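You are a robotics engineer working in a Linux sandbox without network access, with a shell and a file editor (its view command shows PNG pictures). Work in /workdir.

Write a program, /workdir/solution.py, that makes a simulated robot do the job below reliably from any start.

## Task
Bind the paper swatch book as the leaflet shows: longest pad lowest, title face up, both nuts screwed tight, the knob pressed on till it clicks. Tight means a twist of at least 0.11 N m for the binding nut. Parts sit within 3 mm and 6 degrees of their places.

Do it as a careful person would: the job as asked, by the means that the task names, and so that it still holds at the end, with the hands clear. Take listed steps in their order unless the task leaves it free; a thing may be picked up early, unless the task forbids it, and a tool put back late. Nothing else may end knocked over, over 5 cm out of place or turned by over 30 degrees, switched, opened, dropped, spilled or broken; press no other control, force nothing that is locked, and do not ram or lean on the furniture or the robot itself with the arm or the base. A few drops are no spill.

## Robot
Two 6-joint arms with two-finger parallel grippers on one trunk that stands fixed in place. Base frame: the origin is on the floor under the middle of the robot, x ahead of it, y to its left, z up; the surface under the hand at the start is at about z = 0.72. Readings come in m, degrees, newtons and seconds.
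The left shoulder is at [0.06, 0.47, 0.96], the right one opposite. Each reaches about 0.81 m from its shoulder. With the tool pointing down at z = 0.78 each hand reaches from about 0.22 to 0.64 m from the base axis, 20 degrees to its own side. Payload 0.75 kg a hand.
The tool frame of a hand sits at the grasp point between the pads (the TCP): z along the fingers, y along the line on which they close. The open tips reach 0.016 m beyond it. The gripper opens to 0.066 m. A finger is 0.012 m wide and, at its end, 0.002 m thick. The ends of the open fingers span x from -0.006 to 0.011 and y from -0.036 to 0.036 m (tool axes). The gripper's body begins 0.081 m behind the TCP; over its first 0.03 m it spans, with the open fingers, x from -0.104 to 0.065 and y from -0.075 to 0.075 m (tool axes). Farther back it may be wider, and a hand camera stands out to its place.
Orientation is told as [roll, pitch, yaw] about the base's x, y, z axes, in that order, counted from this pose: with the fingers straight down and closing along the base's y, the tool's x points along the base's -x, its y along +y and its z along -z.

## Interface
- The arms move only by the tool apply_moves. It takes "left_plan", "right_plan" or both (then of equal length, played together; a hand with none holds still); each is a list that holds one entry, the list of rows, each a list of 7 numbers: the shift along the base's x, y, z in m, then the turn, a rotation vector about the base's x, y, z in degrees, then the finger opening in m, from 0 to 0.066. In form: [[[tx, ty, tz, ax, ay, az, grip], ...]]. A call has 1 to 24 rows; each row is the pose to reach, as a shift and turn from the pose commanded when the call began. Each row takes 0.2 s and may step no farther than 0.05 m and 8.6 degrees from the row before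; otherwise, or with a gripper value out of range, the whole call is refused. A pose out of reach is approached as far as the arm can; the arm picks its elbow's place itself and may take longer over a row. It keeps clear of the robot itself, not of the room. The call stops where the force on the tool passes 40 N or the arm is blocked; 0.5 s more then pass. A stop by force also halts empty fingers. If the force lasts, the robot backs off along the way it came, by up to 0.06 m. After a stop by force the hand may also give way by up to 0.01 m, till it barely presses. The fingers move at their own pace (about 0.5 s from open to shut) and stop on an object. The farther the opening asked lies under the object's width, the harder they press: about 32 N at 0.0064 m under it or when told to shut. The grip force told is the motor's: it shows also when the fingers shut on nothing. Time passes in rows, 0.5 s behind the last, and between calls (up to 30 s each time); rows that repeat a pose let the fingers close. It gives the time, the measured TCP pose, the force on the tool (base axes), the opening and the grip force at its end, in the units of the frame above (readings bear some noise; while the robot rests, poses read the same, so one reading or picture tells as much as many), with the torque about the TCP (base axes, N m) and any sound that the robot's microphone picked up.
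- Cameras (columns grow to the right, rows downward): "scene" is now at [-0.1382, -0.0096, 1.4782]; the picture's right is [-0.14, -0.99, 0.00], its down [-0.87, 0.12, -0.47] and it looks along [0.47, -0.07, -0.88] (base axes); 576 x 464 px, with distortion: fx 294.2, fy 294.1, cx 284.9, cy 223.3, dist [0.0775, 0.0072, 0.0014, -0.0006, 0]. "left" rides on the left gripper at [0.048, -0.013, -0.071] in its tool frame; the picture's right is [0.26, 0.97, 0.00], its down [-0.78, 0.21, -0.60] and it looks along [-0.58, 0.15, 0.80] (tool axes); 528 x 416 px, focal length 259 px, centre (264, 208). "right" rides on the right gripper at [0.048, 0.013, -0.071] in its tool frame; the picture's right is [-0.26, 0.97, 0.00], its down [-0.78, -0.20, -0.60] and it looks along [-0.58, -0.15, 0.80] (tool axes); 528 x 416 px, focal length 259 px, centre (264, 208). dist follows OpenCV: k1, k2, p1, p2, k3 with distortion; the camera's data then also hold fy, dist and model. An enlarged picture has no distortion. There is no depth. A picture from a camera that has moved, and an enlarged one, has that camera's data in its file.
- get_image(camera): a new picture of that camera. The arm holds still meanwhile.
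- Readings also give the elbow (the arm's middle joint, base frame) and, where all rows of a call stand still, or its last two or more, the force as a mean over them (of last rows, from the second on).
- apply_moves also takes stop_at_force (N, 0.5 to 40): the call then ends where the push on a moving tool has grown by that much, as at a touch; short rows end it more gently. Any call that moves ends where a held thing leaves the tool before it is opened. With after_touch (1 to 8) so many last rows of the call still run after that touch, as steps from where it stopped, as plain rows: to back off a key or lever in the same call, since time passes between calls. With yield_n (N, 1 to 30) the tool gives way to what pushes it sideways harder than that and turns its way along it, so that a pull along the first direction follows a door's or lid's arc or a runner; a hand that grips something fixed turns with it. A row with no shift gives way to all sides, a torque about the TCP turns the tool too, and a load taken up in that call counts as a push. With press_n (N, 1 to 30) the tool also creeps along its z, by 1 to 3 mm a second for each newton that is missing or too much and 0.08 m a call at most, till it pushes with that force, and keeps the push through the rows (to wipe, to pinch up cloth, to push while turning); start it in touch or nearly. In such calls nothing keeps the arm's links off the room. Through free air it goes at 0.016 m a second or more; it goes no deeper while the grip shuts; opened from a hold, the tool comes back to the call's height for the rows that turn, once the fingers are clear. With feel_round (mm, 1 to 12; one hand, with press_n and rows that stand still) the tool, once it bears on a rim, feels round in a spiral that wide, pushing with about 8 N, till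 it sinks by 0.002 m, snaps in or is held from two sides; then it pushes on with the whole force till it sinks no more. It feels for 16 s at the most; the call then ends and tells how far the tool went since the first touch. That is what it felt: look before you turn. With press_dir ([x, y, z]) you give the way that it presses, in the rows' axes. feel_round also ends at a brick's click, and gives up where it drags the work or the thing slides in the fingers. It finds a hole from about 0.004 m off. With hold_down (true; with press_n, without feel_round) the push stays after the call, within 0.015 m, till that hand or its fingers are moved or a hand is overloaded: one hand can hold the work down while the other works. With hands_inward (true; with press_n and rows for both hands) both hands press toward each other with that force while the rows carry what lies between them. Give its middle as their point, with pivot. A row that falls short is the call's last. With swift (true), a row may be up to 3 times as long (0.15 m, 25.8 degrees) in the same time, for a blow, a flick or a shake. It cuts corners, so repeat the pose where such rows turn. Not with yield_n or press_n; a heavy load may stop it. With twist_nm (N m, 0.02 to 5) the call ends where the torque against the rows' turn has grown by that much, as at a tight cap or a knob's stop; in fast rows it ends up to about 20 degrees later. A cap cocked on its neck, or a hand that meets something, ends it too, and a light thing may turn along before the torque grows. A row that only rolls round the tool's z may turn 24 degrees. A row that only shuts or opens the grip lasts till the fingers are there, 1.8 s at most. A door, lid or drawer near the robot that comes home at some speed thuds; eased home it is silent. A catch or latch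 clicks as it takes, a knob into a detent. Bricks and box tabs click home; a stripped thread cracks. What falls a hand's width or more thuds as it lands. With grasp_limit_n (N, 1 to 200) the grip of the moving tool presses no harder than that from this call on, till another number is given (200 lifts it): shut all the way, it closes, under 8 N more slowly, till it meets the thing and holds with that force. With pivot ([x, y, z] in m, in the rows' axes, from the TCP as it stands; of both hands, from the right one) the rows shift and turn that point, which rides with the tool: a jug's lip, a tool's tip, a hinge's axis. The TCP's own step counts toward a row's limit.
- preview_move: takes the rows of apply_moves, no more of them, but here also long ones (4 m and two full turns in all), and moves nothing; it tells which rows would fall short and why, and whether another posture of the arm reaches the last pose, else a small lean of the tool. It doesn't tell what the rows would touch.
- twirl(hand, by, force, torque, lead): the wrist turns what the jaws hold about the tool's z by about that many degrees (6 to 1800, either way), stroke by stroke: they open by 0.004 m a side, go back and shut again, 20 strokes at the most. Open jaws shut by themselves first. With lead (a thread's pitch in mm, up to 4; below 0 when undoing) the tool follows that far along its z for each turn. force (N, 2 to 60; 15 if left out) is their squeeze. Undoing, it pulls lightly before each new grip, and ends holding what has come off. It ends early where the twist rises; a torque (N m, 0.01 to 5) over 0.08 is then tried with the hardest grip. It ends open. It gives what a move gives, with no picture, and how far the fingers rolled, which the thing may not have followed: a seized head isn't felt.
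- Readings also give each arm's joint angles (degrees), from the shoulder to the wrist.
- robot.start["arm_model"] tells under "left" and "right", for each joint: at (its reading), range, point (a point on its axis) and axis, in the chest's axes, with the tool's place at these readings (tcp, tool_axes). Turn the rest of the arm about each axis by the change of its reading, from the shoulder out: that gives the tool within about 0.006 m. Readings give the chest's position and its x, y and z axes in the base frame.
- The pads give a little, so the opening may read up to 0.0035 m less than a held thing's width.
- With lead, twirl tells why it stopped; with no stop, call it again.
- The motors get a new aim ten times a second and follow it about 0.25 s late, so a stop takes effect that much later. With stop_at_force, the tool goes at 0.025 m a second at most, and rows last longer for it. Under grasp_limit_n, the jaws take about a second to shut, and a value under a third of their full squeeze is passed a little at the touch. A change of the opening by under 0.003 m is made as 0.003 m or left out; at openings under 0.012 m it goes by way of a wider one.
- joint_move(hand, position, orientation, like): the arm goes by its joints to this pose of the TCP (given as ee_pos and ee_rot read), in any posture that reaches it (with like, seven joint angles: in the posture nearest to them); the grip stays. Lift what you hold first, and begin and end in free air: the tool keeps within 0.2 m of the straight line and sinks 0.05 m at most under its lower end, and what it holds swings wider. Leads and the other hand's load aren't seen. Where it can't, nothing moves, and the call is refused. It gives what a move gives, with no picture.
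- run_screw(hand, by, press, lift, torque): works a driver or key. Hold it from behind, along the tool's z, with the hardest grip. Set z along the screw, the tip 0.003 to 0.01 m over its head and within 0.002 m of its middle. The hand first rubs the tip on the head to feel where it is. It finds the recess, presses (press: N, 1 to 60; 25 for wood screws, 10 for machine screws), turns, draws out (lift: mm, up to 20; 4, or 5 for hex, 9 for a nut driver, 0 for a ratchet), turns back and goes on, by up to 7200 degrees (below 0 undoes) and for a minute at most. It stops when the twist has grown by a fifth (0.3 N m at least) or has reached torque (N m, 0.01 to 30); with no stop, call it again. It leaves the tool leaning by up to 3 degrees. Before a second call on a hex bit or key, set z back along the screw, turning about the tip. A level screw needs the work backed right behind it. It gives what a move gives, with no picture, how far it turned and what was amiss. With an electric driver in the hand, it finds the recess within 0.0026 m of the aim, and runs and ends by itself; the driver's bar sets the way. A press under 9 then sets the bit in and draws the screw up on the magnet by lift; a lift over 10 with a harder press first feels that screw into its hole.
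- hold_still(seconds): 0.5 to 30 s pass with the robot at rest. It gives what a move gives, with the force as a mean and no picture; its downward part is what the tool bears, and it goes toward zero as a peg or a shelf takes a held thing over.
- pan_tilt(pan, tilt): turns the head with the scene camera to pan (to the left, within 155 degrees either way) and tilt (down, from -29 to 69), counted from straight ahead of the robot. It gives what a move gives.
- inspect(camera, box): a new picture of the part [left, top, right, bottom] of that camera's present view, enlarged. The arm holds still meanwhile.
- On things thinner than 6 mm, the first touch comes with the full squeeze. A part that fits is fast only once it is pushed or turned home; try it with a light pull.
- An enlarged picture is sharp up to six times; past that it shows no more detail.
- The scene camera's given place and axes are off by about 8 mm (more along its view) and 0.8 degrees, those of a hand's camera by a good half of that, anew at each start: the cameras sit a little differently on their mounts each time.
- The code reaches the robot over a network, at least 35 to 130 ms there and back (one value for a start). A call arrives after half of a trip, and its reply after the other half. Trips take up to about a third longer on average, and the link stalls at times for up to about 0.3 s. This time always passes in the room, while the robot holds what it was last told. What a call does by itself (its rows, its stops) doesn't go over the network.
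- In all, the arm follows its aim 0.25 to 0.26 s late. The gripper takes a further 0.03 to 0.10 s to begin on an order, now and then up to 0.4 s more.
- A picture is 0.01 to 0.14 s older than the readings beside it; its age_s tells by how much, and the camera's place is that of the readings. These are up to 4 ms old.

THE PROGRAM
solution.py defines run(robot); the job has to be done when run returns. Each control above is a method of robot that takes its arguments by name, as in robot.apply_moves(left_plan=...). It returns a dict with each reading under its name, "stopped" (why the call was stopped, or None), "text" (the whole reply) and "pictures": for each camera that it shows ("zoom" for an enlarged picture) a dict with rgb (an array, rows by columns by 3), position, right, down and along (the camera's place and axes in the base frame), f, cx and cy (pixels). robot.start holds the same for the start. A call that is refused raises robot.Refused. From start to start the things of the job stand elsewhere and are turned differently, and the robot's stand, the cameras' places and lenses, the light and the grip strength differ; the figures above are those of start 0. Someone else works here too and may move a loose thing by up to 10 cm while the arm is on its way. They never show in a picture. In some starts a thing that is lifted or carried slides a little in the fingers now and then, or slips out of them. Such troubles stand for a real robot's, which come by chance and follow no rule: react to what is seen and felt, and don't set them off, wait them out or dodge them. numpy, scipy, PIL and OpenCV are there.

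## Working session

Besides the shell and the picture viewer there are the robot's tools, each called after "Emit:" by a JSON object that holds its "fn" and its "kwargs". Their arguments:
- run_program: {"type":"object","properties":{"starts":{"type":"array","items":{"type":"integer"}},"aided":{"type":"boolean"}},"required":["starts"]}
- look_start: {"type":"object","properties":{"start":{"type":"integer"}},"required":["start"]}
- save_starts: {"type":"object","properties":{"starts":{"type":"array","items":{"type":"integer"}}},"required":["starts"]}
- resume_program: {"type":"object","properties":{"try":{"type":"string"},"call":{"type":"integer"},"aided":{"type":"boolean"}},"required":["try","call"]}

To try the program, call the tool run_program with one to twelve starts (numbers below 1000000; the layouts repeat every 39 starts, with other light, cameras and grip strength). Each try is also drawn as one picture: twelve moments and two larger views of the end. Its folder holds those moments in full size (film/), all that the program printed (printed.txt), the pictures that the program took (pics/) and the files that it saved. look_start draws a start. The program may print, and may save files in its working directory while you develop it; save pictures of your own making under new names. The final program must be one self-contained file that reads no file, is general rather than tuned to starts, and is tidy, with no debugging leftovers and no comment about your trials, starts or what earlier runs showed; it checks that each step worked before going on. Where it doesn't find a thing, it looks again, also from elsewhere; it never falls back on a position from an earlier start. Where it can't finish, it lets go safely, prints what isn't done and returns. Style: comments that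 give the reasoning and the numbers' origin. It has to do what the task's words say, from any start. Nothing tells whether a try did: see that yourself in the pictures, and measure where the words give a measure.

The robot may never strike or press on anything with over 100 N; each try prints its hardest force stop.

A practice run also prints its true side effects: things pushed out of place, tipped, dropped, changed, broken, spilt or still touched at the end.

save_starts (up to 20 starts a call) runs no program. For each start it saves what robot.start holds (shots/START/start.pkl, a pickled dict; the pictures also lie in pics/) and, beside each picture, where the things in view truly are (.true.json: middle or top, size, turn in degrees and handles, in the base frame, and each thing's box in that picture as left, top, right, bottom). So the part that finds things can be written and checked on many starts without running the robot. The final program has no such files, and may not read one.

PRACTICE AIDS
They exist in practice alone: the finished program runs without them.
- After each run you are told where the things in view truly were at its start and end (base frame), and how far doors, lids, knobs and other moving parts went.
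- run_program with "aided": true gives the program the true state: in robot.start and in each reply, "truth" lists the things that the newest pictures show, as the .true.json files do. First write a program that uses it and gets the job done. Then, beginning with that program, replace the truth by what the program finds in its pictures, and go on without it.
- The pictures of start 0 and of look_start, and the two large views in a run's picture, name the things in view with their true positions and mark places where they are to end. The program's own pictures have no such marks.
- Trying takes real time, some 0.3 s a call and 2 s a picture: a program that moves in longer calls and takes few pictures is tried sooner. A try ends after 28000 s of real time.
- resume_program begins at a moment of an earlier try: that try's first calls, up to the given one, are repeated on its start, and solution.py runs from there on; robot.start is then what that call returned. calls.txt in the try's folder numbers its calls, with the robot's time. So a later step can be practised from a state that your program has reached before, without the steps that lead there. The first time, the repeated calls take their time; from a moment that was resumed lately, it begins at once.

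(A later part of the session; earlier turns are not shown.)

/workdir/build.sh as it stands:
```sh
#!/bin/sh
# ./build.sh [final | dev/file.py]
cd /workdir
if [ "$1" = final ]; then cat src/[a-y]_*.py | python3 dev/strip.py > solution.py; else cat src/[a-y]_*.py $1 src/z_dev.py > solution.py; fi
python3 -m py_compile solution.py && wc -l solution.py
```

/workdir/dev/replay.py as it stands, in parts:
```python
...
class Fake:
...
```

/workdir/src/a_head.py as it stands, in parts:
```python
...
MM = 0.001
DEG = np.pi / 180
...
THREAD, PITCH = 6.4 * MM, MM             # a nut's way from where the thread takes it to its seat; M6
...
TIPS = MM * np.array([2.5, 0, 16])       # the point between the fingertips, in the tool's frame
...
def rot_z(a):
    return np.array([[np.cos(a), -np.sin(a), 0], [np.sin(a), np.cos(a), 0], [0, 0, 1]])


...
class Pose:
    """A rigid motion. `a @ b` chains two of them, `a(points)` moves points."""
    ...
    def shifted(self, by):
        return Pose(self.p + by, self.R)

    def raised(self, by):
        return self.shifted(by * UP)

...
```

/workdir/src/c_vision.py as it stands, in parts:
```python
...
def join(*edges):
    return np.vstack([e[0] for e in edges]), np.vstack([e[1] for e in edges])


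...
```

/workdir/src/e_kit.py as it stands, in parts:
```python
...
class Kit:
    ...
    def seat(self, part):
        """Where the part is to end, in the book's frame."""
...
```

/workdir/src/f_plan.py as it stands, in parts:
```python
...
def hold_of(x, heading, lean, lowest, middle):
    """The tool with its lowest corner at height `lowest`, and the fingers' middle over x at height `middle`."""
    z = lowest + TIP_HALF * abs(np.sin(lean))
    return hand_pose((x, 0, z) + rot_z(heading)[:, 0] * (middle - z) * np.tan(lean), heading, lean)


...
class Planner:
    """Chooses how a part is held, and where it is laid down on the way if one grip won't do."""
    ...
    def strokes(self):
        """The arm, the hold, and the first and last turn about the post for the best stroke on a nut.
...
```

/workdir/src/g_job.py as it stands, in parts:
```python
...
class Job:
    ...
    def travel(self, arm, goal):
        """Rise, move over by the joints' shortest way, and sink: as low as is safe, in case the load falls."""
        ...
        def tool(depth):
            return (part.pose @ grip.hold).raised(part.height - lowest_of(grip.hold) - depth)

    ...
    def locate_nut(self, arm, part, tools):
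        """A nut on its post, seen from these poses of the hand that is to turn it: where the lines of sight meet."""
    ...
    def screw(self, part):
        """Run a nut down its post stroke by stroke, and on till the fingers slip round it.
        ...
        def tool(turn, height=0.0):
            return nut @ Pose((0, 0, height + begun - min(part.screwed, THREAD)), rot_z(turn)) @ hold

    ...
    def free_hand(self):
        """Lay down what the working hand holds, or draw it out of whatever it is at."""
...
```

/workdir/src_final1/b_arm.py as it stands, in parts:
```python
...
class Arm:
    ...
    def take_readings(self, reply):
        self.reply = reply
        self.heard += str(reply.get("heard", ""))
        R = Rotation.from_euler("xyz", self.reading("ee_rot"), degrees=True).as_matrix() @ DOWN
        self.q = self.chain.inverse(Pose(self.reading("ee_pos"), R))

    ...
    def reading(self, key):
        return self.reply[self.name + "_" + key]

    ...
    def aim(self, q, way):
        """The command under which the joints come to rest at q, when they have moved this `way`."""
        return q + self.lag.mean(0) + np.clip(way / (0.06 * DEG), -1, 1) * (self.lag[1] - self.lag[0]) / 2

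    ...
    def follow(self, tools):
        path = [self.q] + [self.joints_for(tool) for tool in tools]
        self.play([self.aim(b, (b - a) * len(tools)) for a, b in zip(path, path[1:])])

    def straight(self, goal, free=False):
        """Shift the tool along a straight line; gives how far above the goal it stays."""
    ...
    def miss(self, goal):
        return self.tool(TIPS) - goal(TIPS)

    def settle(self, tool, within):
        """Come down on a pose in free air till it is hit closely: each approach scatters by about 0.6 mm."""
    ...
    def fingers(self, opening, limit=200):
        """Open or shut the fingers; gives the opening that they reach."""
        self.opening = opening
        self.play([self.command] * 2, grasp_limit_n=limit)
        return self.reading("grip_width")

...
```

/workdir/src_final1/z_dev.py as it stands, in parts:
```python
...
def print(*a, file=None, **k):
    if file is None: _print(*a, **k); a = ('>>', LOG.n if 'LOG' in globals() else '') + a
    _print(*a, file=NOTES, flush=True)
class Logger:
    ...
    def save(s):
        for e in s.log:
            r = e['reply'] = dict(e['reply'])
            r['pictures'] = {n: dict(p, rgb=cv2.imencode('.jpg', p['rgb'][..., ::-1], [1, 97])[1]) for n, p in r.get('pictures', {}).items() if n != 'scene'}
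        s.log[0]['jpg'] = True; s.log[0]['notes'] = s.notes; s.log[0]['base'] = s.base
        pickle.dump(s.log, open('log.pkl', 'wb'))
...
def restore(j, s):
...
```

```bash
cd /workdir; cat src/f_plan.py
```

```text
# ------------------------------------------------------------------------------------ planning

# The underside of the gripper's body in the tool's frame, from side views: rail, camera and rear block.
BODY = MM * np.array([(x, y, z) for half, side_view in (
    (75, [(-22, -70), (-11, -70), (0, -70), (11, -70), (22, -70), (22, -85), (22, -100)]),
    (22, [(42, -64), (52, -64), (62, -64), (65, -76), (65, -88), (65, -100), (65, -111)]),
    (22, [(x, -85) for x in range(-34, -105, -10)] + [(-111, -95), (-118, -104)]))
    for x, z in side_view for y in np.linspace(-half, half, 1 + half // 5)])
HOVER = 30 * MM                          # over a grip: clear of the highest loose part
OVERLAP = 2.5 * MM                       # of the fingertips beyond a sheet's underside, where there is room
STRETCHED = 0.568                        # shoulder to wrist: beyond this, the joints' friction spoils small moves
LEANS = [lean * DEG for lean in (0, 10, 15, 20, 25, 30, 35, 40, -10)]
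FAR_LEANS = [lean * DEG for lean in (37.5, -30, -35, -40, -45)]     # camera low: it sees badly, but reaches farthest

# `pose` is the part's, turned to suit if it is round; `hold` is the tool in the part's frame.
Grip = namedtuple("Grip", "cost arm pose hold opening")


def finger_cloud(opening):
    return np.vstack([finger_points(opening, side, MM * np.array([0, 4, 8, 13, 20, 28, 36, 44, 52, 62])) for side in (-1, 1)])


def hold_of(x, heading, lean, lowest, middle):
    """The tool with its lowest corner at height `lowest`, and the fingers' middle over x at height `middle`."""
    z = lowest + TIP_HALF * abs(np.sin(lean))
    return hand_pose((x, 0, z) + rot_z(heading)[:, 0] * (middle - z) * np.tan(lean), heading, lean)


def swing_of(hold):
    """How far the hand can swing over from this hold, away from x, till it leans as far as it may."""
    return np.arcsin(-hold.R[0, 2]) + (max(FAR_LEANS) if hold.R[0, 0] > 0 else -min(FAR_LEANS))


def lowest_of(tool):
    return tool(finger_points(0, 1, [0]))[:, 2].min()


class Planner:
    """Chooses how a part is held, and where it is laid down on the way if one grip won't do."""

    def __init__(self, kit, arms, part):
        self.kit, self.arms, self.part, self.terrain = kit, arms, part, kit.terrain(without=part)
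        self.turns = np.arange(-180, 180, 7.5) * DEG if part.on_end else [0, np.pi] if part in (kit.strip, *kit.nuts) else [0]
        # Wide open leaves most room for error; less has to do beside a neighbour.
        self.openings = (OPEN, WIDTH + 8 * MM) if part.length else (part.width + 14 * MM, part.width + 7 * MM)
        self.clouds = {opening: finger_cloud(opening) for opening in (*self.openings, part.width)}
        # The leaflet leans back behind the kit, so the gripper's body goes little farther than the parts.
        self.farthest = max(kit.jig((0.17, 0, 0))[0], part.pose.p[0] + 15 * MM)

    def holds(self, final):
        """Holds with their costs, for the final move or for a ferry."""
        return (self.sheet_holds if self.part.length else self.fallen_holds if self.part.tipped else self.round_holds)(final)

    def sheet_holds(self, final):
        """Threading wants a hold by the holes, ferrying one at the middle."""
        part = self.part
        best = max(-5 * MM, part.middle[0]) if final else part.middle[0]
        places = [x for x in best + MM * np.array([0, -15] if final else [0, 22, -22, 44, -44])
                  if abs(x - part.middle[0]) < part.length / 2 - 10 * MM]
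        # A sheet that lies flat leaves the fingertips only its thickness to hold on to. The cover's seat is
        # just under the posts' shoulder, so there the fingertips must not keep it as high.
        overlap = MM if final and part is self.kit.cover else OVERLAP
        return [((lean / DEG - 17) ** 2 / 400 + abs(x - best) / (15 * MM if final else 60 * MM)
                 + (final and heading > 0) + 2.5 * (lowest == 0), hold_of(x, heading, lean, lowest, part.height / 2))
                for x in places for heading in (0, np.pi) for lean in LEANS for lowest in (-overlap, 0)]

    def round_holds(self, final):
        """The knob's head is pinched close to the fingertips: higher up they squeeze it out.

        Beside the board's edge only a high hold has room, but that is too shaky for threading.
        """
        heights = [(6.5, 13.3), (9, 13.3)] if self.part is self.kit.knob else [(3.5, 9), (6.5, 10.5), (9, 11.5)]
        leans, heights = (LEANS, heights[:1]) if final else (LEANS + FAR_LEANS, heights)
        return [(min((lean / DEG - 21) ** 2 / 400, 3) + 1.5 * i, hold_of(0, 0, lean, lowest * MM, middle * MM))
                for lean in leans for i, (lowest, middle) in enumerate(heights)]

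    def fallen_holds(self, final):
        """To be upended it is held across its axis, the knob by its head unless it stands on that.

        After a swing of 60 degrees, it does the rest of a quarter turn by itself. A ferry may also hold its ends.
        """
        part, leans = self.part, LEANS + FAR_LEANS
        x, _, z = part.stance(UP * (6.4 if part in self.kit.nuts else 4 if part.on_end else 13) * MM)
        across, ends = ([((lean / DEG - 21) ** 2 / 2000 + extra, hold_of(at, heading + turn, lean, z - 6 * MM, z))
                         for heading in (0, np.pi) for lean in leans] for extra, at, turn in ((0, x, 0), (1, 0, np.pi / 2)))
        if not final:
            return across + ends
        return [(cost + (swing_of(hold) / DEG - 80) ** 2 / 150, hold) for cost, hold in across if swing_of(hold) > 59 * DEG]

    def strain(self, arm, tool, opening):
        """The cost of having the tool here; infinite if it has no room."""
        body, slope = tool(BODY), abs(tool.R[2, 1])
        beyond = max(0, body[:, 0].max() - self.farthest) / (15 * MM)
        # Beside a sheet that lies aslant, the lower finger meets the ground early and follows it as it shuts.
        fingers = np.vstack([tool.raised(slope * (2 * MM + (each - self.part.width) / 2))(self.clouds[each])
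                             for each in (opening, self.part.width)])
        if self.terrain.room(fingers, 1.5 * MM) < -2 * MM or self.terrain.room(body, 5 * MM) < 3 * MM or beyond > 2:
            return np.inf
        tight = (sum(cost for margin, cost in ((3.5 * MM, 12), (8 * MM, 1)) if self.terrain.room(fingers, margin) < -0.6 * MM)
                 + 3 * (self.terrain.room(body, 12 * MM) < 10 * MM) + 2 * self.stacked(tool, opening))
        wrist = np.linalg.norm(arm.chain.wrist(tool))
        stretch = (max(0, wrist - 0.54) / 0.04) ** 2 + (max(0, wrist - STRETCHED) / 0.007) ** 2
        # Where a grip has come to nothing, something unknown may be in its way.
        again = sum(np.linalg.norm(tool(TIPS) - old(TIPS)) < 6 * MM and np.linalg.norm(tool.R - old.R) < 0.3
                    for old in self.part.tried)
        return (stretch + beyond ** 2 + tight + 3 * again
                + 0.5 * (opening != self.openings[0]) + (arm.joints_for(tool)[4] < 20 * DEG))

    def stacked(self, tool, opening):
        """Whether the sheet lies in line on another one, which the open fingers pass and would pinch too."""
        between = self.terrain.room(tool(self.clouds[self.part.width]), 2 * MM)
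        return bool(self.part.length) and between < 0.5 * MM and between < self.terrain.room(tool(self.clouds[opening]), 0) - MM

    def grip(self, arm, pose, hold):
        """The best way for this arm to hold the part like this at this pose."""
        best = Grip(np.inf, arm, pose, hold, OPEN)
        for turned in (pose @ Pose(R=rot_z(turn)) for turn in self.turns):
            tool = turned @ hold
            if arm.reaches(tool) and arm.reaches(tool.raised(HOVER)):
                best = min(best, *(Grip(self.strain(arm, tool, opening), arm, turned, hold, opening)
                                   for opening in self.openings), key=first)
        return best

    def legs(self, pose, final):
        """The grips that work at this pose, if one is given, each with its whole cost, cheapest first."""
        legs = [(cost, self.grip(arm, pose, hold) if pose else Grip(0, arm, pose, hold, OPEN))
                for cost, hold in self.holds(final) for arm in self.arms]
        return sorted([(cost + grip.cost, grip) for cost, grip in legs if grip.cost < np.inf], key=first)

    def best_leg(self, legs, pose, bound=np.inf):
        """Of these the cheapest that also works at `pose`: its cost, the grip there and its own."""
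        best = (bound, None, None)
        for cost, own in legs:
            if cost >= best[0]:
                break
            grip = self.grip(own.arm, pose, own.hold)
            best = min(best, (cost + grip.cost, grip, own), key=first)
        return best

    def spots(self):
        """Poses in which the part lies safely on the board, a riser or the book; the more central ones first."""
        part, fixed, found = self.part, self.kit.terrain(loose=False), []
        step = 10 * MM if part.length else 24 * MM
        middles = self.kit.jig((BOARD_X, 0, 0) + grid(*(np.arange(-half, half, step) for half in BOARD_HALF), [0]))
        middles[:, 2] = fixed.height(middles)
        bearing = fixed.height(middles[:, None] + circle(0, 0, 0, 14 * MM, 8)[0]).min(1) > middles[:, 2] - MM
        highest = self.kit.jig.p[2] + (POST_TOP if part.length else MM)
        middles = middles[bearing & (middles[:, 2] > self.kit.jig.p[2] - MM) & (middles[:, 2] < highest)]
        for yaw in [0] if part.on_end else self.kit.jig.yaw + np.arange(-135, 181, 45) * DEG:
            free = self.terrain.room(middles[:, None] + (part.underside - part.middle) @ rot_z(-yaw), 9 * MM) > -MM
            found += [flat(*middle, yaw) @ Pose(-part.middle) for middle in middles[free]]
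        return sorted(found, key=lambda spot: abs(spot(part.middle)[1]))

    def plan(self):
        """The grip to take the part with, the grip that it is let go in, and whether it is more than a ferry."""
        part, seat = self.part, self.kit.book @ self.kit.seat(self.part)
        lasts = self.legs(None if part.tipped else seat.raised(OVERLAP + MM), True)
        cost, take, give = self.best_leg(lasts, part.pose)
        # A second grip is one more chance to go wrong: only a very awkward direct way is worse.
        if cost > 5:
            _, ferry, spot = self.relay(self.legs(part.pose, False), lasts, cost - 3)
            if ferry:
                return ferry, spot, False
        if not take:
            raise Impasse("no way found to bring the %s to its place" % part.name)
        return take, give, True

    def aside(self, arm):
        """A grip in which the arm can lay down what it holds, as near by as may be."""
        best = (np.inf, None)
        for way, spot in sorted(((np.linalg.norm(spot.p - arm.tool.p) / 0.1, spot) for spot in self.spots()), key=first):
            if way < best[0]:
                grip = self.grip(arm, spot.raised(OVERLAP), arm.held.inv())
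                best = min(best, (way + grip.cost, grip), key=first)
        if not best[1]:
            raise Trouble("no free spot to lay the %s on" % self.part.name)
        return best[1]._replace(pose=best[1].pose.raised(-OVERLAP))

    def strokes(self):
        """The arm, the hold, and the first and last turn about the post for the best stroke on a nut.

        A far post is reached only by a leaning tool, and then the whole wrist has to swing round
        it. With the camera toward the shoulder, the last joint stays in the middle of its range.
        """
        seat, found = self.kit.book @ self.kit.seat(self.part), []
        for arm, lean in itertools.product(self.arms, LEANS):
            hold = hold_of(0, 0, -lean, 4 * MM, 9 * MM)
            middle = np.arctan2(*(arm.chain.shoulder - seat.p)[1::-1]) - seat.yaw

            def free(turn):
                tool = seat @ Pose(R=rot_z(turn)) @ hold
                return (arm.reaches(tool) and arm.reaches(tool.raised(HOVER))
                        and np.linalg.norm(arm.chain.wrist(tool)) < STRETCHED
                        and self.terrain.room(tool(self.clouds[self.openings[1]]), 1.5 * MM) > 2 * MM)

            for usable, turns in itertools.groupby(middle + np.linspace(82.5, -82.5, 23) * DEG, free):
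                if usable:
                    turns = list(turns)
                    found.append((turns[0] - turns[-1] - abs(lean), arm, hold, turns[0], turns[-1]))
        if not found:
            raise Impasse("no way found to turn the %s" % self.part.name)
        return max(found, key=first)[1:]

    def relay(self, firsts, lasts, bound):
        """The best spot that one of the `firsts` can lay the part on, and one of the `lasts` take it from."""
        best = (bound, None, None)
        for spot in self.spots() if firsts else []:
            turned = abs(np.angle(np.exp(1j * (spot.yaw - self.kit.jig.yaw)))) / 3 * bool(self.part.length)
            onward, again, _ = self.best_leg(lasts, spot, best[0] - turned - firsts[0][0])
            if again:
                # It is let go from just above, so that the fingertips stay off the ground.
                cost, give, take = self.best_leg(firsts, spot.raised(OVERLAP), best[0] - turned - onward)
                if give:
                    best = (cost + onward + turned, take, give._replace(pose=give.pose.raised(-OVERLAP)))
        return best
```

```bash
cd /workdir; cat > dev/m65.py <<'E'
from PIL import Image, ImageDraw
import sys
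ns=[584,587,589,710,713,716,754,757,759,773,776,778,824,827,829,856,859,861,988,991,993,1062,1065,1067]
W=Image.new('RGB',(6*264,4*208))
for i,n in enumerate(ns):
    im=Image.open('/workdir/runs/055_start65/pics/%d_zoom.png'%n).convert('RGB').resize((264,208)); ImageDraw.Draw(im).text((3,3),str(n),fill='red')
    W.paste(im,(i%6*264,i//6*208))
W.save('/workdir/v.png')
E
python3 dev/m65.py; grep -n "inspect" runs/055_start65/calls.txt | awk '{printf "%s ",$1}' | cut -c1-1500; cat runs/055_start65/pics/710_zoom.json
```

```text
91:91 120:120 149:149 209:209 255:255 283:283 335:335 362:362 394:394 422:422 475:475 510:510 520:520 535:535 538:538 540:540 656:656 659:659 661:661 698:698 701:701 703:703 717:717 720:720 722:722 766:766 769:769 771:771 797:797 800:800 802:802 822:822 825:825 827:827 864:864 867:867 869:869 902:902 905:905 907:907 926:926 929:929 931:931 998:998 1001:1001 1003:1003 1033:1033 1036:1036 1038:1038 1082:1082 1085:1085 1087:1087 1135:1135 1143:1143 1155:1155 1166:1166 1169:1169 1171:1171 1308:1308 1316:1316 
{"position": [0.5068, -0.1025, 0.8398], "right": [-0.9828, 0.1229, 0.1377], "down": [0.164, 0.2386, 0.9572], "along": [0.0848, 0.9633, -0.2546], "f": 648.4, "cx": 307.8, "cy": 430.7, "age_s": 0.038}
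```

View /workdir/v.png

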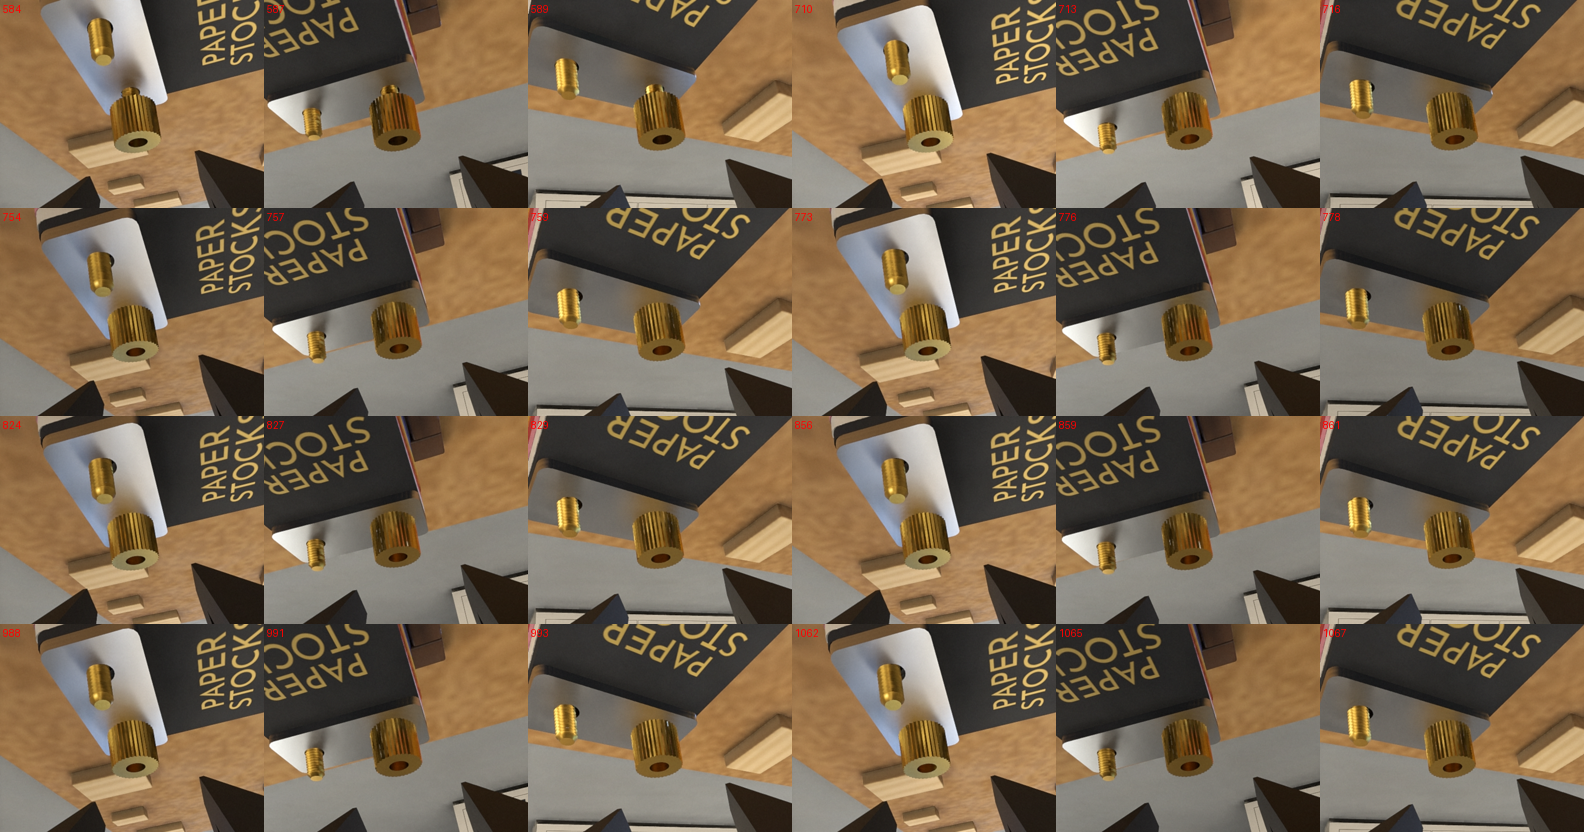

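```bash
cd /workdir; sed -n 640,660p runs/055_start65/calls.txt | tr '\n' ';'; cat dev/r3.py; cat > dev/r65.py <<'E'

LOUD = 1
def HOOK(r, fn, k):
    rep = getattr(r, fn)(**k)
    if rep.get('stopped'):
        _print('STOP', len(k.get('right_plan', [[]])[0]), rep['text'][:900])
        a = JOB.arms[1]; a.take_readings(rep)
        _print('tips', a.tool(TIPS) / MM, [t['centre'] for t in rep.get('truth', []) if 'nut' in t['name']])
        r.inspect(camera='right', box=[130, 150, 400, 416])
    return rep
def run(robot):
    L = pickle.load(open('/workdir/runs/056_start65/log.pkl', 'rb')); st = L[0]['reply']
    for p in st['pictures'].values(): p['rgb'] = cv2.imdecode(p['rgb'], 1)[..., ::-1]
    robot.start = st; robot.log[0]['reply'] = st
    j = Job(robot); restore(j, [s for n, _, s in L[0]['notes'] if n == 696][-1])
    rep = robot.hold_still(seconds=0.5)
    for a in j.arms: a.take_readings(rep); a.adrift = True; a.command = a.aim(a.q, np.zeros(6))
    j.arms[1].opening = rep['right_grip_width']
    part = j.kit.nuts[0]; part.screwed = THREAD; part.set_on = True
    for i in range(4):
        try: j.screw(part)
        except Trouble as t: print(t); j.free_hand()
E
./build.sh dev/r65.py
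```

```text
640 1074.2 s apply_moves;641 1077.7 s apply_moves;642 1078.9 s apply_moves;643 1082.5 s apply_moves;644 1083.7 s apply_moves;645 1087.2 s apply_moves;646 1088.4 s apply_moves;647 1091.9 s apply_moves;648 1093.1 s apply_moves;649 1095.7 s apply_moves;650 1096.8 s apply_moves;651 1098.7 s apply_moves;652 1099.9 s apply_moves;653 1100.8 s apply_moves;654 1101.6 s joint_move;655 1106.0 s apply_moves;656 1106.0 s inspect;657 1111.4 s apply_moves;658 1113.4 s apply_moves;659 1113.4 s inspect;660 1117.6 s apply_moves;RESUME=[('048_start4',982),('048_start5',863),('048_start8',553),('048_start10',574),('048_start12',1045),('044_start19',1084)]
class Enough(Exception): pass
def resumed(job):
    part=[p for p in job.kit.parts if not p.fitted][0]
    c={'048_start4':(.322,-.063),'048_start5':(.505,-.011),'048_start8':(.442,-.009),'048_start10':(.458,-.108),'048_start12':(.511,-.051),'044_start19':(.3,-.129)}[RESUME[0]]
    part.last_seen=np.array([*c,.74]); part.pose=None
    job.mount(part)
    job.use(None)
1935 solution.py
```

Emit:
{"fn": "resume_program", "kwargs": {"try": "055_start65", "call": 656, "aided": true}}

```text
start 65: the program ran to its end; ended at 1728 s after 284 calls; force stops 0; side effects: none; picture: runs/057_start65/film.png
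truly, at the start (base frame, m): swatch pad middle [0.391, 0.197, 0.741], turned -90.0 degrees; swatch pad middle [0.387, -0.159, 0.741], turned -90.0 degrees; swatch pad middle [0.383, -0.335, 0.741], turned -90.0 degrees; swatch pad middle [0.379, 0.285, 0.741], turned -90.0 degrees; swatch pad middle [0.375, 0.109, 0.741], turned -90.0 degrees; swatch pad middle [0.371, -0.247, 0.741], turned -90.0 degrees; swatch pad middle [0.553, 0.285, 0.741], turned -90.0 degrees; swatch pad middle [0.557, 0.109, 0.741], turned -90.0 degrees; swatch pad middle [0.561, -0.247, 0.741], turned -90.0 degrees; front cover middle [0.566, -0.159, 0.74], turned -90.0 degrees; spine strip middle [0.57, 0.197, 0.74], turned -90.0 degrees; binding nut middle [0.645, 0.239, 0.726], turned 155.0 degrees; binding nut middle [0.597, -0.308, 0.735], turned -18.0 degrees; posted back cover middle [0.44, -0.025, 0.758], turned -90.0 degrees; swatch kit board middle [0.46, -0.025, 0.729], turned -90.0 degrees
truly, at the end (base frame, m): swatch pad middle [0.455, -0.025, 0.737], turned -90.0 degrees; swatch pad middle [0.46, -0.025, 0.741], turned -90.0 degrees; swatch pad middle [0.464, -0.025, 0.745], turned -90.0 degrees; swatch pad middle [0.468, -0.025, 0.749], turned -90.0 degrees; swatch pad middle [0.472, -0.024, 0.753], turned -90.0 degrees; swatch pad middle [0.48, -0.025, 0.761], turned -90.0 degrees; swatch pad middle [0.483, -0.025, 0.765], turned -91.0 degrees; swatch pad middle [0.487, -0.024, 0.769], turned -91.0 degrees; front cover middle [0.492, -0.024, 0.772], turned -92.0 degrees; spine strip middle [0.514, -0.025, 0.775], turned -92.0 degrees; binding nut middle [0.514, -0.01, 0.783], turned 110.0 degrees; swatch kit board middle [0.46, -0.025, 0.729], turned -90.0 degrees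; posted back cover middle [0.44, -0.025, 0.758], turned -90.0 degrees; swatch book leaflet middle [0.841, 0.21, 0.853], turned -88.0 degrees
lse 0.13 0.08 [-0.9 0.7 -0.4] 0.20
148 stroke 59 True 0.16 0.12 [ 0.2 0.3 -0.4] 31.70
151 stroke 59 False 0.16 0.10 [-2.2 1.4 -0.1] 0.10
154 stroke 59 True 0.19 0.15 [-0.6 -0.3 -0.6] 32.40
157 stroke 59 False 0.14 0.07 [-1.7 1.9 -0.3] 0.10
157 twist 0.059
160 stroke 90 True 0.39 0.31 [-0.3 0.1 -0.6] 31.90
164 stroke 59 True 0.20 0.16 [-0.7 -0.1 -1.4] 31.60
167 stroke 59 False 0.14 0.06 [-3.1 1.9 -0.7] 0.0mm
170 stroke 59 True 0.20 0.15 [-1.2 -0.6 -0.5] 32.10
173 stroke 59 False 0.17 0.09 [-2.3 2.2 -0.7] 0.0mm
176 stroke 59 True 0.17 0.13 [0.6 0.3 0.4] 32.60
179 stroke 59 False 0.14 0.07 [-2.4 1.6 -0.2] 0.0mm
182 stroke 59 True 0.19 0.16 [ 0.2 0.1 -0.4] 32.00
185 stroke 59 False 0.13 0.07 [-2.4 1.5 -0.6] 0.10
185 twist 0.059
The first nut is down. Twist: 0.06 N m by the motors, 0.18 N m by the grip.
190 sight 0.97 [0.9 -2.8 2.9|-0.0 0.0 0.0]
193 sight 1.00 [-0.3 -2.6 0.9|0.0 0.0 0.0]
195 sight 0.92 [0.6 -3.2 1.9|0.0 0.0 0.0]
195 nut right [0.7 -2.6 1.5|0.0 0.0 0.0]
202 stroke 90 True 0.31 0.24 [ 0.2 -0.4 -2.2] 32.20
206 stroke 59 True 0.17 0.12 [-0.4 -0.1 -0.7] 31.50
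209 stroke 59 False 0.17 0.10 [-2.4 2.3 -1.2] 0.10
212 stroke 59 True 0.27 0.23 [-0.1 -0.4 -0.3] 32.40
215 stroke 59 False 0.16 0.09 [-2.3 2. -1. ] 0.0mm
218 stroke 59 True 0.22 0.18 [-0.4 -0.1 -0.7] 32.20
221 stroke 59 False 0.16 0.09 [-2.4 2. -1.1] 0.10
224 stroke 59 True 0.17 0.13 [ 0.2 -0.1 -0.6] 32.00
227 stroke 59 False 0.18 0.12 [-2.  1.3 -0.3] 0.0mm
227 twist 0.042
230 stroke 90 True 0.39 0.32 [-0.2 -0.5 -1.9] 32.20
234 stroke 59 True 0.21 0.17 [ 0.1 -0.2 -0.4] 32.50
237 stroke 59 False 0.13 0.07 [-1.8 2.5 -0.8] 0.20
240 stroke 59 True 0.22 0.18 [-0.1 -0.3 -0.6] 31.80
243 stroke 59 False 0.14 0.07 [-2.4 1.5 -0.9] 0.10
246 stroke 59 True 0.23 0.18 [-1.1 -0.4 -1.1] 32.00
249 stroke 59 False 0.13 0.06 [-2.7 1.7 -1.2] 0.10
252 stroke 59 True 0.20 0.17 [ 0.2 -0.3 -0.9] 32.10
255 stroke 59 False 0.15 0.08 [-2.5 1.8 -0.8] 0.0mm
255 twist 0.077
258 stroke 90 True 0.42 0.34 [-1.5 -0.6 -3.1] 31.70
262 stroke 59 True 0.27 0.22 [ 0. -0.2 -1.1] 32.30
265 stroke 59 False 0.12 0.05 [-2.9 1.2 -1.5] 0.10
268 stroke 59 True 0.24 0.20 [-0.7 -0.5 -0.4] 31.40
271 stroke 59 False 0.16 0.09 [-2.  1.9 -0.9] 0.10
274 stroke 59 True 0.23 0.18 [-0.5 -0.1 -0.5] 31.70
277 stroke 59 False 0.17 0.10 [-2.3 2. -1. ] 0.10
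280 stroke 59 True 0.25 0.20 [-0.7 -0.6 -1.6] 32.30
283 stroke 59 False 0.13 0.06 [-1.8 1.9 -2.1] 0.10
283 twist 0.102
The first nut is down. Twist: 0.10 N m by the motors, 0.18 N m by the grip.
cpu 3
```

```bash
cd /workdir; head -70 runs/057_start65/printed.txt | cut -c1-700; ls runs/057_start65/pics | head -40
```

```text
6 sight 0.98 [0.1 -2.4 2.7|-0.0 -0.0 0.0]
9 sight 0.99 [-1.3 -1.9 1.3|0.0 0.0 0.0]
11 sight 0.95 [-0.6 -2.7 1.9|-0.0 0.0 0.0]
11 nut right [-0.1 -2.0 1.5|0.0 0.0 0.0]
20 stroke 90 True 0.20 0.12 [-1.6 -1.1 -3.1] 31.90
24 stroke 59 True 0.29 0.26 [ 0.2 -1. -1.7] 32.00
27 stroke 59 False 0.13 0.08 [-1.5 1. -0.1] 0.10
30 stroke 59 True 0.30 0.26 [-0.2 -1. -0.7] 32.20
33 stroke 59 False 0.09 0.03 [-2.2 1.3 -1.1] 0.10
36 stroke 59 True 0.24 0.21 [ 0.6 -0.8 -1.1] 31.70
39 stroke 59 False 0.14 0.06 [-2.6 2.1 -1.2] 0.0mm
42 stroke 59 True 0.27 0.24 [ 0.7 -0.9 -0.7] 31.60
45 stroke 59 False 0.12 0.05 [-2.8 2.2 -0.8] 0.10
45 twist 0.155
The first nut is down. Twist: 0.16 N m by the motors, 0.18 N m by the grip.
50 sight 0.97 [0.9 -2.4 2.8|-0.0 -0.0 -0.0]
53 sight 0.96 [-0.5 -1.9 1.1|0.0 0.0 0.0]
55 sight 0.91 [-0.1 -3.4 2.2|-0.0 0.0 0.0]
55 nut right [0.8 -2.0 1.4|0.0 0.0 0.0]
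62 stroke 90 True 0.25 0.19 [-0.5 -0.6 -2.4] 31.60
66 stroke 59 True 0.27 0.23 [ 0.1 -0.7 -1.3] 31.60
69 stroke 59 False 0.14 0.08 [-2.2 1.1 -0.6] 0.10
72 stroke 59 True 0.23 0.19 [ 0.1 -0.7 -1.4] 32.10
75 stroke 59 False 0.12 0.05 [-2.4 1.6 -1.1] 0.0mm
78 stroke 59 True 0.26 0.22 [-0.5 -0.9 -1. ] 32.20
81 stroke 59 False 0.10 0.03 [-2.6 1.6 -1.3] 0.0mm
84 stroke 59 True 0.26 0.21 [-0.4 -0.8 -0.8] 32.00
87 stroke 59 False 0.14 0.08 [-1.6 1.4 -0.6] 0.10
87 twist 0.129
The first nut is down. Twist: 0.13 N m by the motors, 0.18 N m by the grip.
92 sight 0.99 [1.1 -3.2 2.9|-0.0 -0.0 -0.0]
95 sight 1.00 [-0.7 -2.8 1.3|0.0 0.0 -0.0]
97 sight 0.93 [0.2 -3.6 2.2|-0.0 0.0 -0.0]
97 nut right [0.8 -2.8 1.6|0.0 0.0 0.0]
104 stroke 90 True 0.33 0.25 [-1.2 -0.2 -1.6] 31.80
108 stroke 59 True 0.18 0.14 [-0.5 -0.2 -0.8] 32.10
111 stroke 59 False 0.13 0.06 [-1.9 1.6 -0.9] 0.0mm
114 stroke 59 True 0.16 0.13 [-0.2 -0.2 -0.2] 31.90
117 stroke 59 False 0.14 0.07 [-2.1 1.5 -0.9] 0.10
120 stroke 59 True 0.19 0.14 [-0.5 -0.1 -0.1] 32.30
123 stroke 59 False 0.10 0.05 [-1.9 0.9 -0.1] 0.0mm
126 stroke 59 True 0.20 0.15 [-1.5 -0.3 -0.6] 31.40
129 stroke 59 False 0.13 0.07 [-2.2 1.6 -0.2] 0.10
129 twist 0.059
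132 stroke 90 True 0.35 0.29 [ 0.2 -0.2 -1.1] 31.90
136 stroke 59 True 0.19 0.15 [-0.4 -0.1 -0.6] 32.00
139 stroke 59 False 0.18 0.11 [-2.  2.1 -0.3] 0.20
142 stroke 59 True 0.21 0.17 [-0.5 -0.4 -0.8] 32.50
145 stroke 59 False 0.13 0.08 [-0.9 0.7 -0.4] 0.20
148 stroke 59 True 0.16 0.12 [ 0.2 0.3 -0.4] 31.70
151 stroke 59 False 0.16 0.10 [-2.2 1.4 -0.1] 0.10
154 stroke 59 True 0.19 0.15 [-0.6 -0.3 -0.6] 32.40
157 stroke 59 False 0.14 0.07 [-1.7 1.9 -0.3] 0.10
157 twist 0.059
160 stroke 90 True 0.39 0.31 [-0.3 0.1 -0.6] 31.90
164 stroke 59 True 0.20 0.16 [-0.7 -0.1 -1.4] 31.60
167 stroke 59 False 0.14 0.06 [-3.1 1.9 -0.7] 0.0mm
170 stroke 59 True 0.20 0.15 [-1.2 -0.6 -0.5] 32.10
173 stroke 59 False 0.17 0.09 [-2.3 2.2 -0.7] 0.0mm
176 stroke 59 True 0.17 0.13 [0.6 0.3 0.4] 32.60
179 stroke 59 False 0.14 0.07 [-2.4 1.6 -0.2] 0.0mm
182 stroke 59 True 0.19 0.16 [ 0.2 0.1 -0.4] 32.00
185 stroke 59 False 0.13 0.07 [-2.4 1.5 -0.6] 0.10
185 twist 0.059
The first nut is down. Twist: 0.06 N m by the motors, 0.18 N m by the grip.
190 sight 0.97 [0.9 -2.8 2.9|-0.0 0.0 0.0]
193 sight 1.00 [-0.3 -2.6 0.9|0.0 0.0 0.0]
195 sight 0.92 [0.6 -3.2 1.9|0.0 0.0 0.0]
195 nut right [0.7 -2.6 1.5|0.0 0.0 0.0]
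202 stroke 90 True 0.31 0.24 [ 0.2 -0.4 -2.2] 32.20
711_zoom.json
711_zoom.png
717_zoom.json
717_zoom.png
721_zoom.json
721_zoom.png
723_zoom.json
723_zoom.png
763_zoom.json
763_zoom.png
766_zoom.json
766_zoom.png
768_zoom.json
768_zoom.png
806_zoom.json
806_zoom.png
809_zoom.json
809_zoom.png
812_zoom.json
812_zoom.png
907_zoom.json
907_zoom.png
910_zoom.json
910_zoom.png
912_zoom.json
912_zoom.png
```

```bash
cd /workdir; python3 - <<'E'
import json,numpy as np
np.set_printoptions(precision=1,suppress=True)
for d,ns in (('055',(584,587,589,710,713,716,754,757,759,856,859,861)),('057',(717,721,723,763,766,768))):
    for n in ns:
        j=json.load(open('runs/%s_start65/pics/%d_zoom.json'%(d,n))); p=np.array(j['position'])*1e3; a=np.array(j['along'])
        print(d,n,p,'heading %.1f'%np.degrees(np.arctan2(a[1],a[0])),'down %.1f'%np.degrees(np.arcsin(a[2])))
E
cat > dev/q.py <<'E'
exec(open('/workdir/dev/replay.py').read())
exec(open('/workdir/src/z_dev.py').read().split('def pk')[1].join(['import copy\ndef pk','']).split('_init =')[0])
F=Fake('056_start65',False); j=Job(F); restore(j,[s for n,_,s in F.L[0]['notes'] if n==696][-1])
a,h,s,e=Planner(j.kit,j.arms,j.kit.nuts[0]).strokes(); print(a.name,s/DEG,e/DEG,np.arcsin(h.R[2,0])/DEG, j.kit.book.yaw/DEG)
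E
python3 dev/q.py
```

```text
055 584 [ 506.9 -101.6  843.7] heading 85.0 down -14.9
055 587 [432.7  -5.5 845.1] heading -8.8 down -13.8
055 589 [448.4 -69.9 845.6] heading 38.2 down -15.8
055 710 [ 506.8 -102.5  839.8] heading 85.0 down -14.7
055 713 [431.3  -6.  841. ] heading -8.6 down -14.0
055 716 [447.2 -69.5 838.6] heading 38.5 down -15.7
055 754 [ 506.2 -102.2  837.7] heading 85.4 down -14.9
055 757 [431.4  -4.5 839.8] heading -8.6 down -14.0
055 759 [448.7 -70.1 839. ] heading 38.3 down -16.0
055 856 [ 507.4 -102.4  837.5] heading 84.8 down -14.8
055 859 [431.7  -5.2 838.2] heading -8.6 down -13.9
055 861 [447.7 -70.1 836.9] heading 38.1 down -16.1
057 717 [ 506.7 -101.5  837. ] heading 85.6 down -15.0
057 721 [430.9  -4.5 839. ] heading -8.6 down -14.1
057 723 [449.5 -69.  839.4] heading 38.1 down -16.1
057 763 [ 506.2 -100.1  838.7] heading 85.4 down -14.9
057 766 [430.1  -4.7 835.6] heading -8.9 down -14.4
057 768 [448.5 -69.5 838.2] heading 38.1 down -16.1
right -90.05779965666187 -180.05779965666187 -39.99999999999999 0.05208066074348154
```

```bash
cd /workdir; cat > dev/r65.py <<'E'

def run(robot):
    L = pickle.load(open('/workdir/runs/056_start65/log.pkl', 'rb')); st = L[0]['reply']
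    for p in st['pictures'].values(): p['rgb'] = cv2.imdecode(p['rgb'], 1)[..., ::-1]
    robot.start = st; robot.log[0]['reply'] = st
    j = Job(robot); restore(j, [s for n, _, s in L[0]['notes'] if n == 696][-1])
    rep = robot.hold_still(seconds=0.5)
    for a in j.arms: a.take_readings(rep); a.adrift = True; a.command = a.aim(a.q, np.zeros(6))
    j.arms[1].opening = rep['right_grip_width']
    part = j.kit.nuts[0]; part.screwed = THREAD; part.set_on = True
    arm, hold, start, end = Planner(j.kit, j.arms, part).strokes()
    middle, opening = (start + end) / 2, part.width + 7 * MM
    nut = j.kit.book @ j.kit.seat(part)
    def tool(turn, height=0.0): return nut @ Pose((0, 0, height), rot_z(turn)) @ hold
    def swing(a, b): arm.follow([tool(each) for each in np.linspace(a, b, 2 + int(abs(a - b) / (7.6 * DEG)))])
    nut0 = j.locate_nut(arm, part, [tool(each, 20 * MM) for each in (start, end, middle)])
    for off in OFFS:
        nut = nut0.shifted(np.array(off) * MM); out = []
        try:
            arm.fingers(opening); j.travel(arm, tool(middle, 20 * MM)); arm.settle(tool(middle, 14 * MM), 1.3 * MM); arm.straight(tool(middle)); turn = middle
            for k in range(2):
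                swing(turn, start); turn = end
                m0 = arm.miss(tool(start)) / MM; w = arm.fingers(0); swing(start, end)
                out.append('%s w%.1f -> %s w%.1f F%s' % (m0, w / MM, (arm.tool(TIPS) - (nut0 @ Pose(R=rot_z(end)) @ hold)(TIPS)) / MM, arm.reading('grip_width') / MM, np.array(arm.reading('ft_force'))))
                arm.fingers(opening)
        except Trouble as t:
            out.append('%s w%.1f STOP %s w%.1f f%.0f' % (m0, w / MM, str(t)[26:36], arm.reading('grip_width') / MM, arm.reading('finger_force')))
            robot.inspect(camera='right', box=[130, 150, 400, 416]); arm.fingers(opening)
        print(off, ' | '.join(out))
        arm.straight(arm.tool.raised(20 * MM))
OFFS = [(0,0,0),(2,0,0),(-2,0,0),(0,2,0),(0,-2,0),(0,0,2.5),(0,0,-2),(-3,0,1.5),(3,0,1.5),(0,3,1.5),(0,-3,1.5),(0,0,4.5)]
E
./build.sh dev/r65.py
```

```text
1944 solution.py
```

Emit:
{"fn": "resume_program", "kwargs": {"try": "055_start65", "call": 656, "aided": true}}

```text
start 65: the program ran to its end; ended at 1434 s after 170 calls; force stops 0; side effects: none; picture: runs/058_start65/film.png
truly, at the start (base frame, m): swatch pad middle [0.391, 0.197, 0.741], turned -90.0 degrees; swatch pad middle [0.387, -0.159, 0.741], turned -90.0 degrees; swatch pad middle [0.383, -0.335, 0.741], turned -90.0 degrees; swatch pad middle [0.379, 0.285, 0.741], turned -90.0 degrees; swatch pad middle [0.375, 0.109, 0.741], turned -90.0 degrees; swatch pad middle [0.371, -0.247, 0.741], turned -90.0 degrees; swatch pad middle [0.553, 0.285, 0.741], turned -90.0 degrees; swatch pad middle [0.557, 0.109, 0.741], turned -90.0 degrees; swatch pad middle [0.561, -0.247, 0.741], turned -90.0 degrees; front cover middle [0.566, -0.159, 0.74], turned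 -90.0 degrees; spine strip middle [0.57, 0.197, 0.74], turned -90.0 degrees; binding nut middle [0.645, 0.239, 0.726], turned 155.0 degrees; binding nut middle [0.597, -0.308, 0.735], turned -18.0 degrees; posted back cover middle [0.44, -0.025, 0.758], turned -90.0 degrees; swatch kit board middle [0.46, -0.025, 0.729], turned -90.0 degrees
truly, at the end (base frame, m): swatch pad middle [0.454, -0.025, 0.737], turned -90.0 degrees; swatch pad middle [0.458, -0.025, 0.741], turned -90.0 degrees; swatch pad middle [0.462, -0.025, 0.745], turned -90.0 degrees; swatch pad middle [0.47, -0.025, 0.753], turned -91.0 degrees; swatch pad middle [0.474, -0.025, 0.757], turned -91.0 degrees; swatch pad middle [0.486, -0.025, 0.769], turned -91.0 degrees; front cover middle [0.491, -0.024, 0.772], turned -92.0 degrees; spine strip middle [0.512, -0.025, 0.775], turned -92.0 degrees; binding nut middle [0.513, -0.011, 0.783], turned 114.0 degrees; swatch kit board middle [0.458, -0.025, 0.729], turned -90.0 degrees; posted back cover middle [0.439, -0.025, 0.758], turned -90.0 degrees; swatch book leaflet middle [0.841, 0.21, 0.853], turned -88.0 degrees
(0, 0, 0) [ 1.  -2.  -1.8] w14.6 -> [-0.9 -0.7 -2.7] w14.6 F[ -7.6 -10.4   3.1] | [ 0.3 -1.3 -0.6] w14.6 -> [ 0.1 -0.8 -1.8] w14.6 F[ -7.  -10.6   2.6]
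(2, 0, 0) [ 0.9 -2.5 -1.2] w14.6 -> [ 0.4 -1.1 -1.8] w14.6 F[ -5.9 -10.5   1.7] | [ 0.7 -2.6 -1. ] w14.6 -> [ 0.8 -0.8 -1.8] w15.0 F[-5.7 -9.5  2. ]
(-2, 0, 0) [ 1.4 -2.3 -1.1] w14.6 -> [-1.3 -0.9 -1.6] w15.0 F[ -6.9 -10.5   2.3] | [-0.3 -1.9 -1.9] w14.6 -> [-1.8 -0.9 -2.1] w15.0 F[ -5.9 -10.3   2.5]
(0, 2, 0) [ 0.4 -2.3 -3.3] w15.0 -> [ 1.1 -0.9 -3.9] w15.0 F[ -6.1 -11.3   1.3] | [ 0.1 -1.7 -2.7] w15.0 -> [ 1.2 -0.9 -3.7] w15.0 F[ -7.  -10.5   2.1]
72 STOPPED in row 14 (right hand): the held thing left the tool; the comm
(0, -2, 0) [ 2.4 -1.6 -2.3] w15.0 STOP in row 14  w0.0 f25
(0, 0, 2.5) [ 1.5 -2.3 -1.8] w15.0 -> [-1.1 -1.  -0.1] w15.0 F[-5.2 -9.8  1. ] | [ 1.9 -2.5 -0.5] w14.6 -> [-0.5 -1.   0.9] w14.6 F[-5.3 -9.3  1.3]
(0, 0, -2) [ 0.1 -0.7 -1.4] w15.0 -> [-0.1 -0.8 -4.1] w15.0 F[-5.8 -9.8  3. ] | [ 1.1 -1.3 -1.2] w15.0 -> [-0.3 -0.9 -4.3] w15.0 F[-5.8 -9.9  2.9]
(-3, 0, 1.5) [ 0.7 -1.6 -2.1] w15.0 -> [-3.3 -1.2 -0.9] w15.0 F[ -7.4 -10.9   1.4] | [ 1.2 -1.7 -1.1] w15.0 -> [-2.8 -1.4 -0. ] w15.0 F[ -4.7 -10.3   1.7]
(3, 0, 1.5) [-0.9 -0.2 -1.4] w15.0 -> [ 2.8 -1.  -1. ] w15.0 F[-6.6 -9.6  1.7] | [-0.  -0.7 -1.1] w15.0 -> [ 3.5 -1.1 -0.6] w15.0 F[ -6.7 -12.2   2.3]
(0, 3, 1.5) [ 0.2 -1.6 -1.4] w15.0 -> [ 2.5 -1.1 -0.2] w15.0 F[ -6.9 -11.8   2.9] | [ 0.2 -1.2 -0.8] w15.0 -> [ 3.1 -0.6 -0.1] w15.0 F[ -6.3 -11.5   1.4]
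(0, -3, 1.5) [ 1.3 -1.1 -1.4] w14.6 -> [-1.7 -1.1 -0.7] w15.0 F[-5.7 -9.8  2. ] | [ 1.  -0.9 -1.5] w14.6 -> [-2.8 -1.  -0.5] w14.6 F[ -6.4 -10.3   1.4]
(0, 0, 4.5) [ 0.1 -0.9 -1.6] w14.6 -> [ 0.5 -1.   2.4] w14.6 F[ -6.9 -10.8   3. ] | [ 0.5 -1.5 -1.5] w14.6 -> [ 0.5 -0.9  2.5] w14.6 F[ -5.6 -10.5   2.8]
cpu 1
```

```bash
cd /workdir; python3 - <<'E'
s=open('dev/r65.py').read()
s=s.replace("    for off in OFFS:\n","    for mid, off in OFFS:\n        hold = hold_of(0, 0, -40 * DEG, 4 * MM, mid * MM)\n")
s=s.replace("print(off,","print(mid, off,")
s=s[:s.index('OFFS = [')]+"""OFFS = [(m, o) for o in [(0,-2,0),(0,-3,0),(0,-4,0),(0,-5,0),(0,-3,2.5),(-3,-2,0),(0,3,0),(0,5,0),(0,3,2.5),(4,0,2),(-4,0,0)] for m in (9, 12)]\n"""
open('dev/r65.py','w').write(s)
E
./build.sh dev/r65.py
```

```text
1945 solution.py
```

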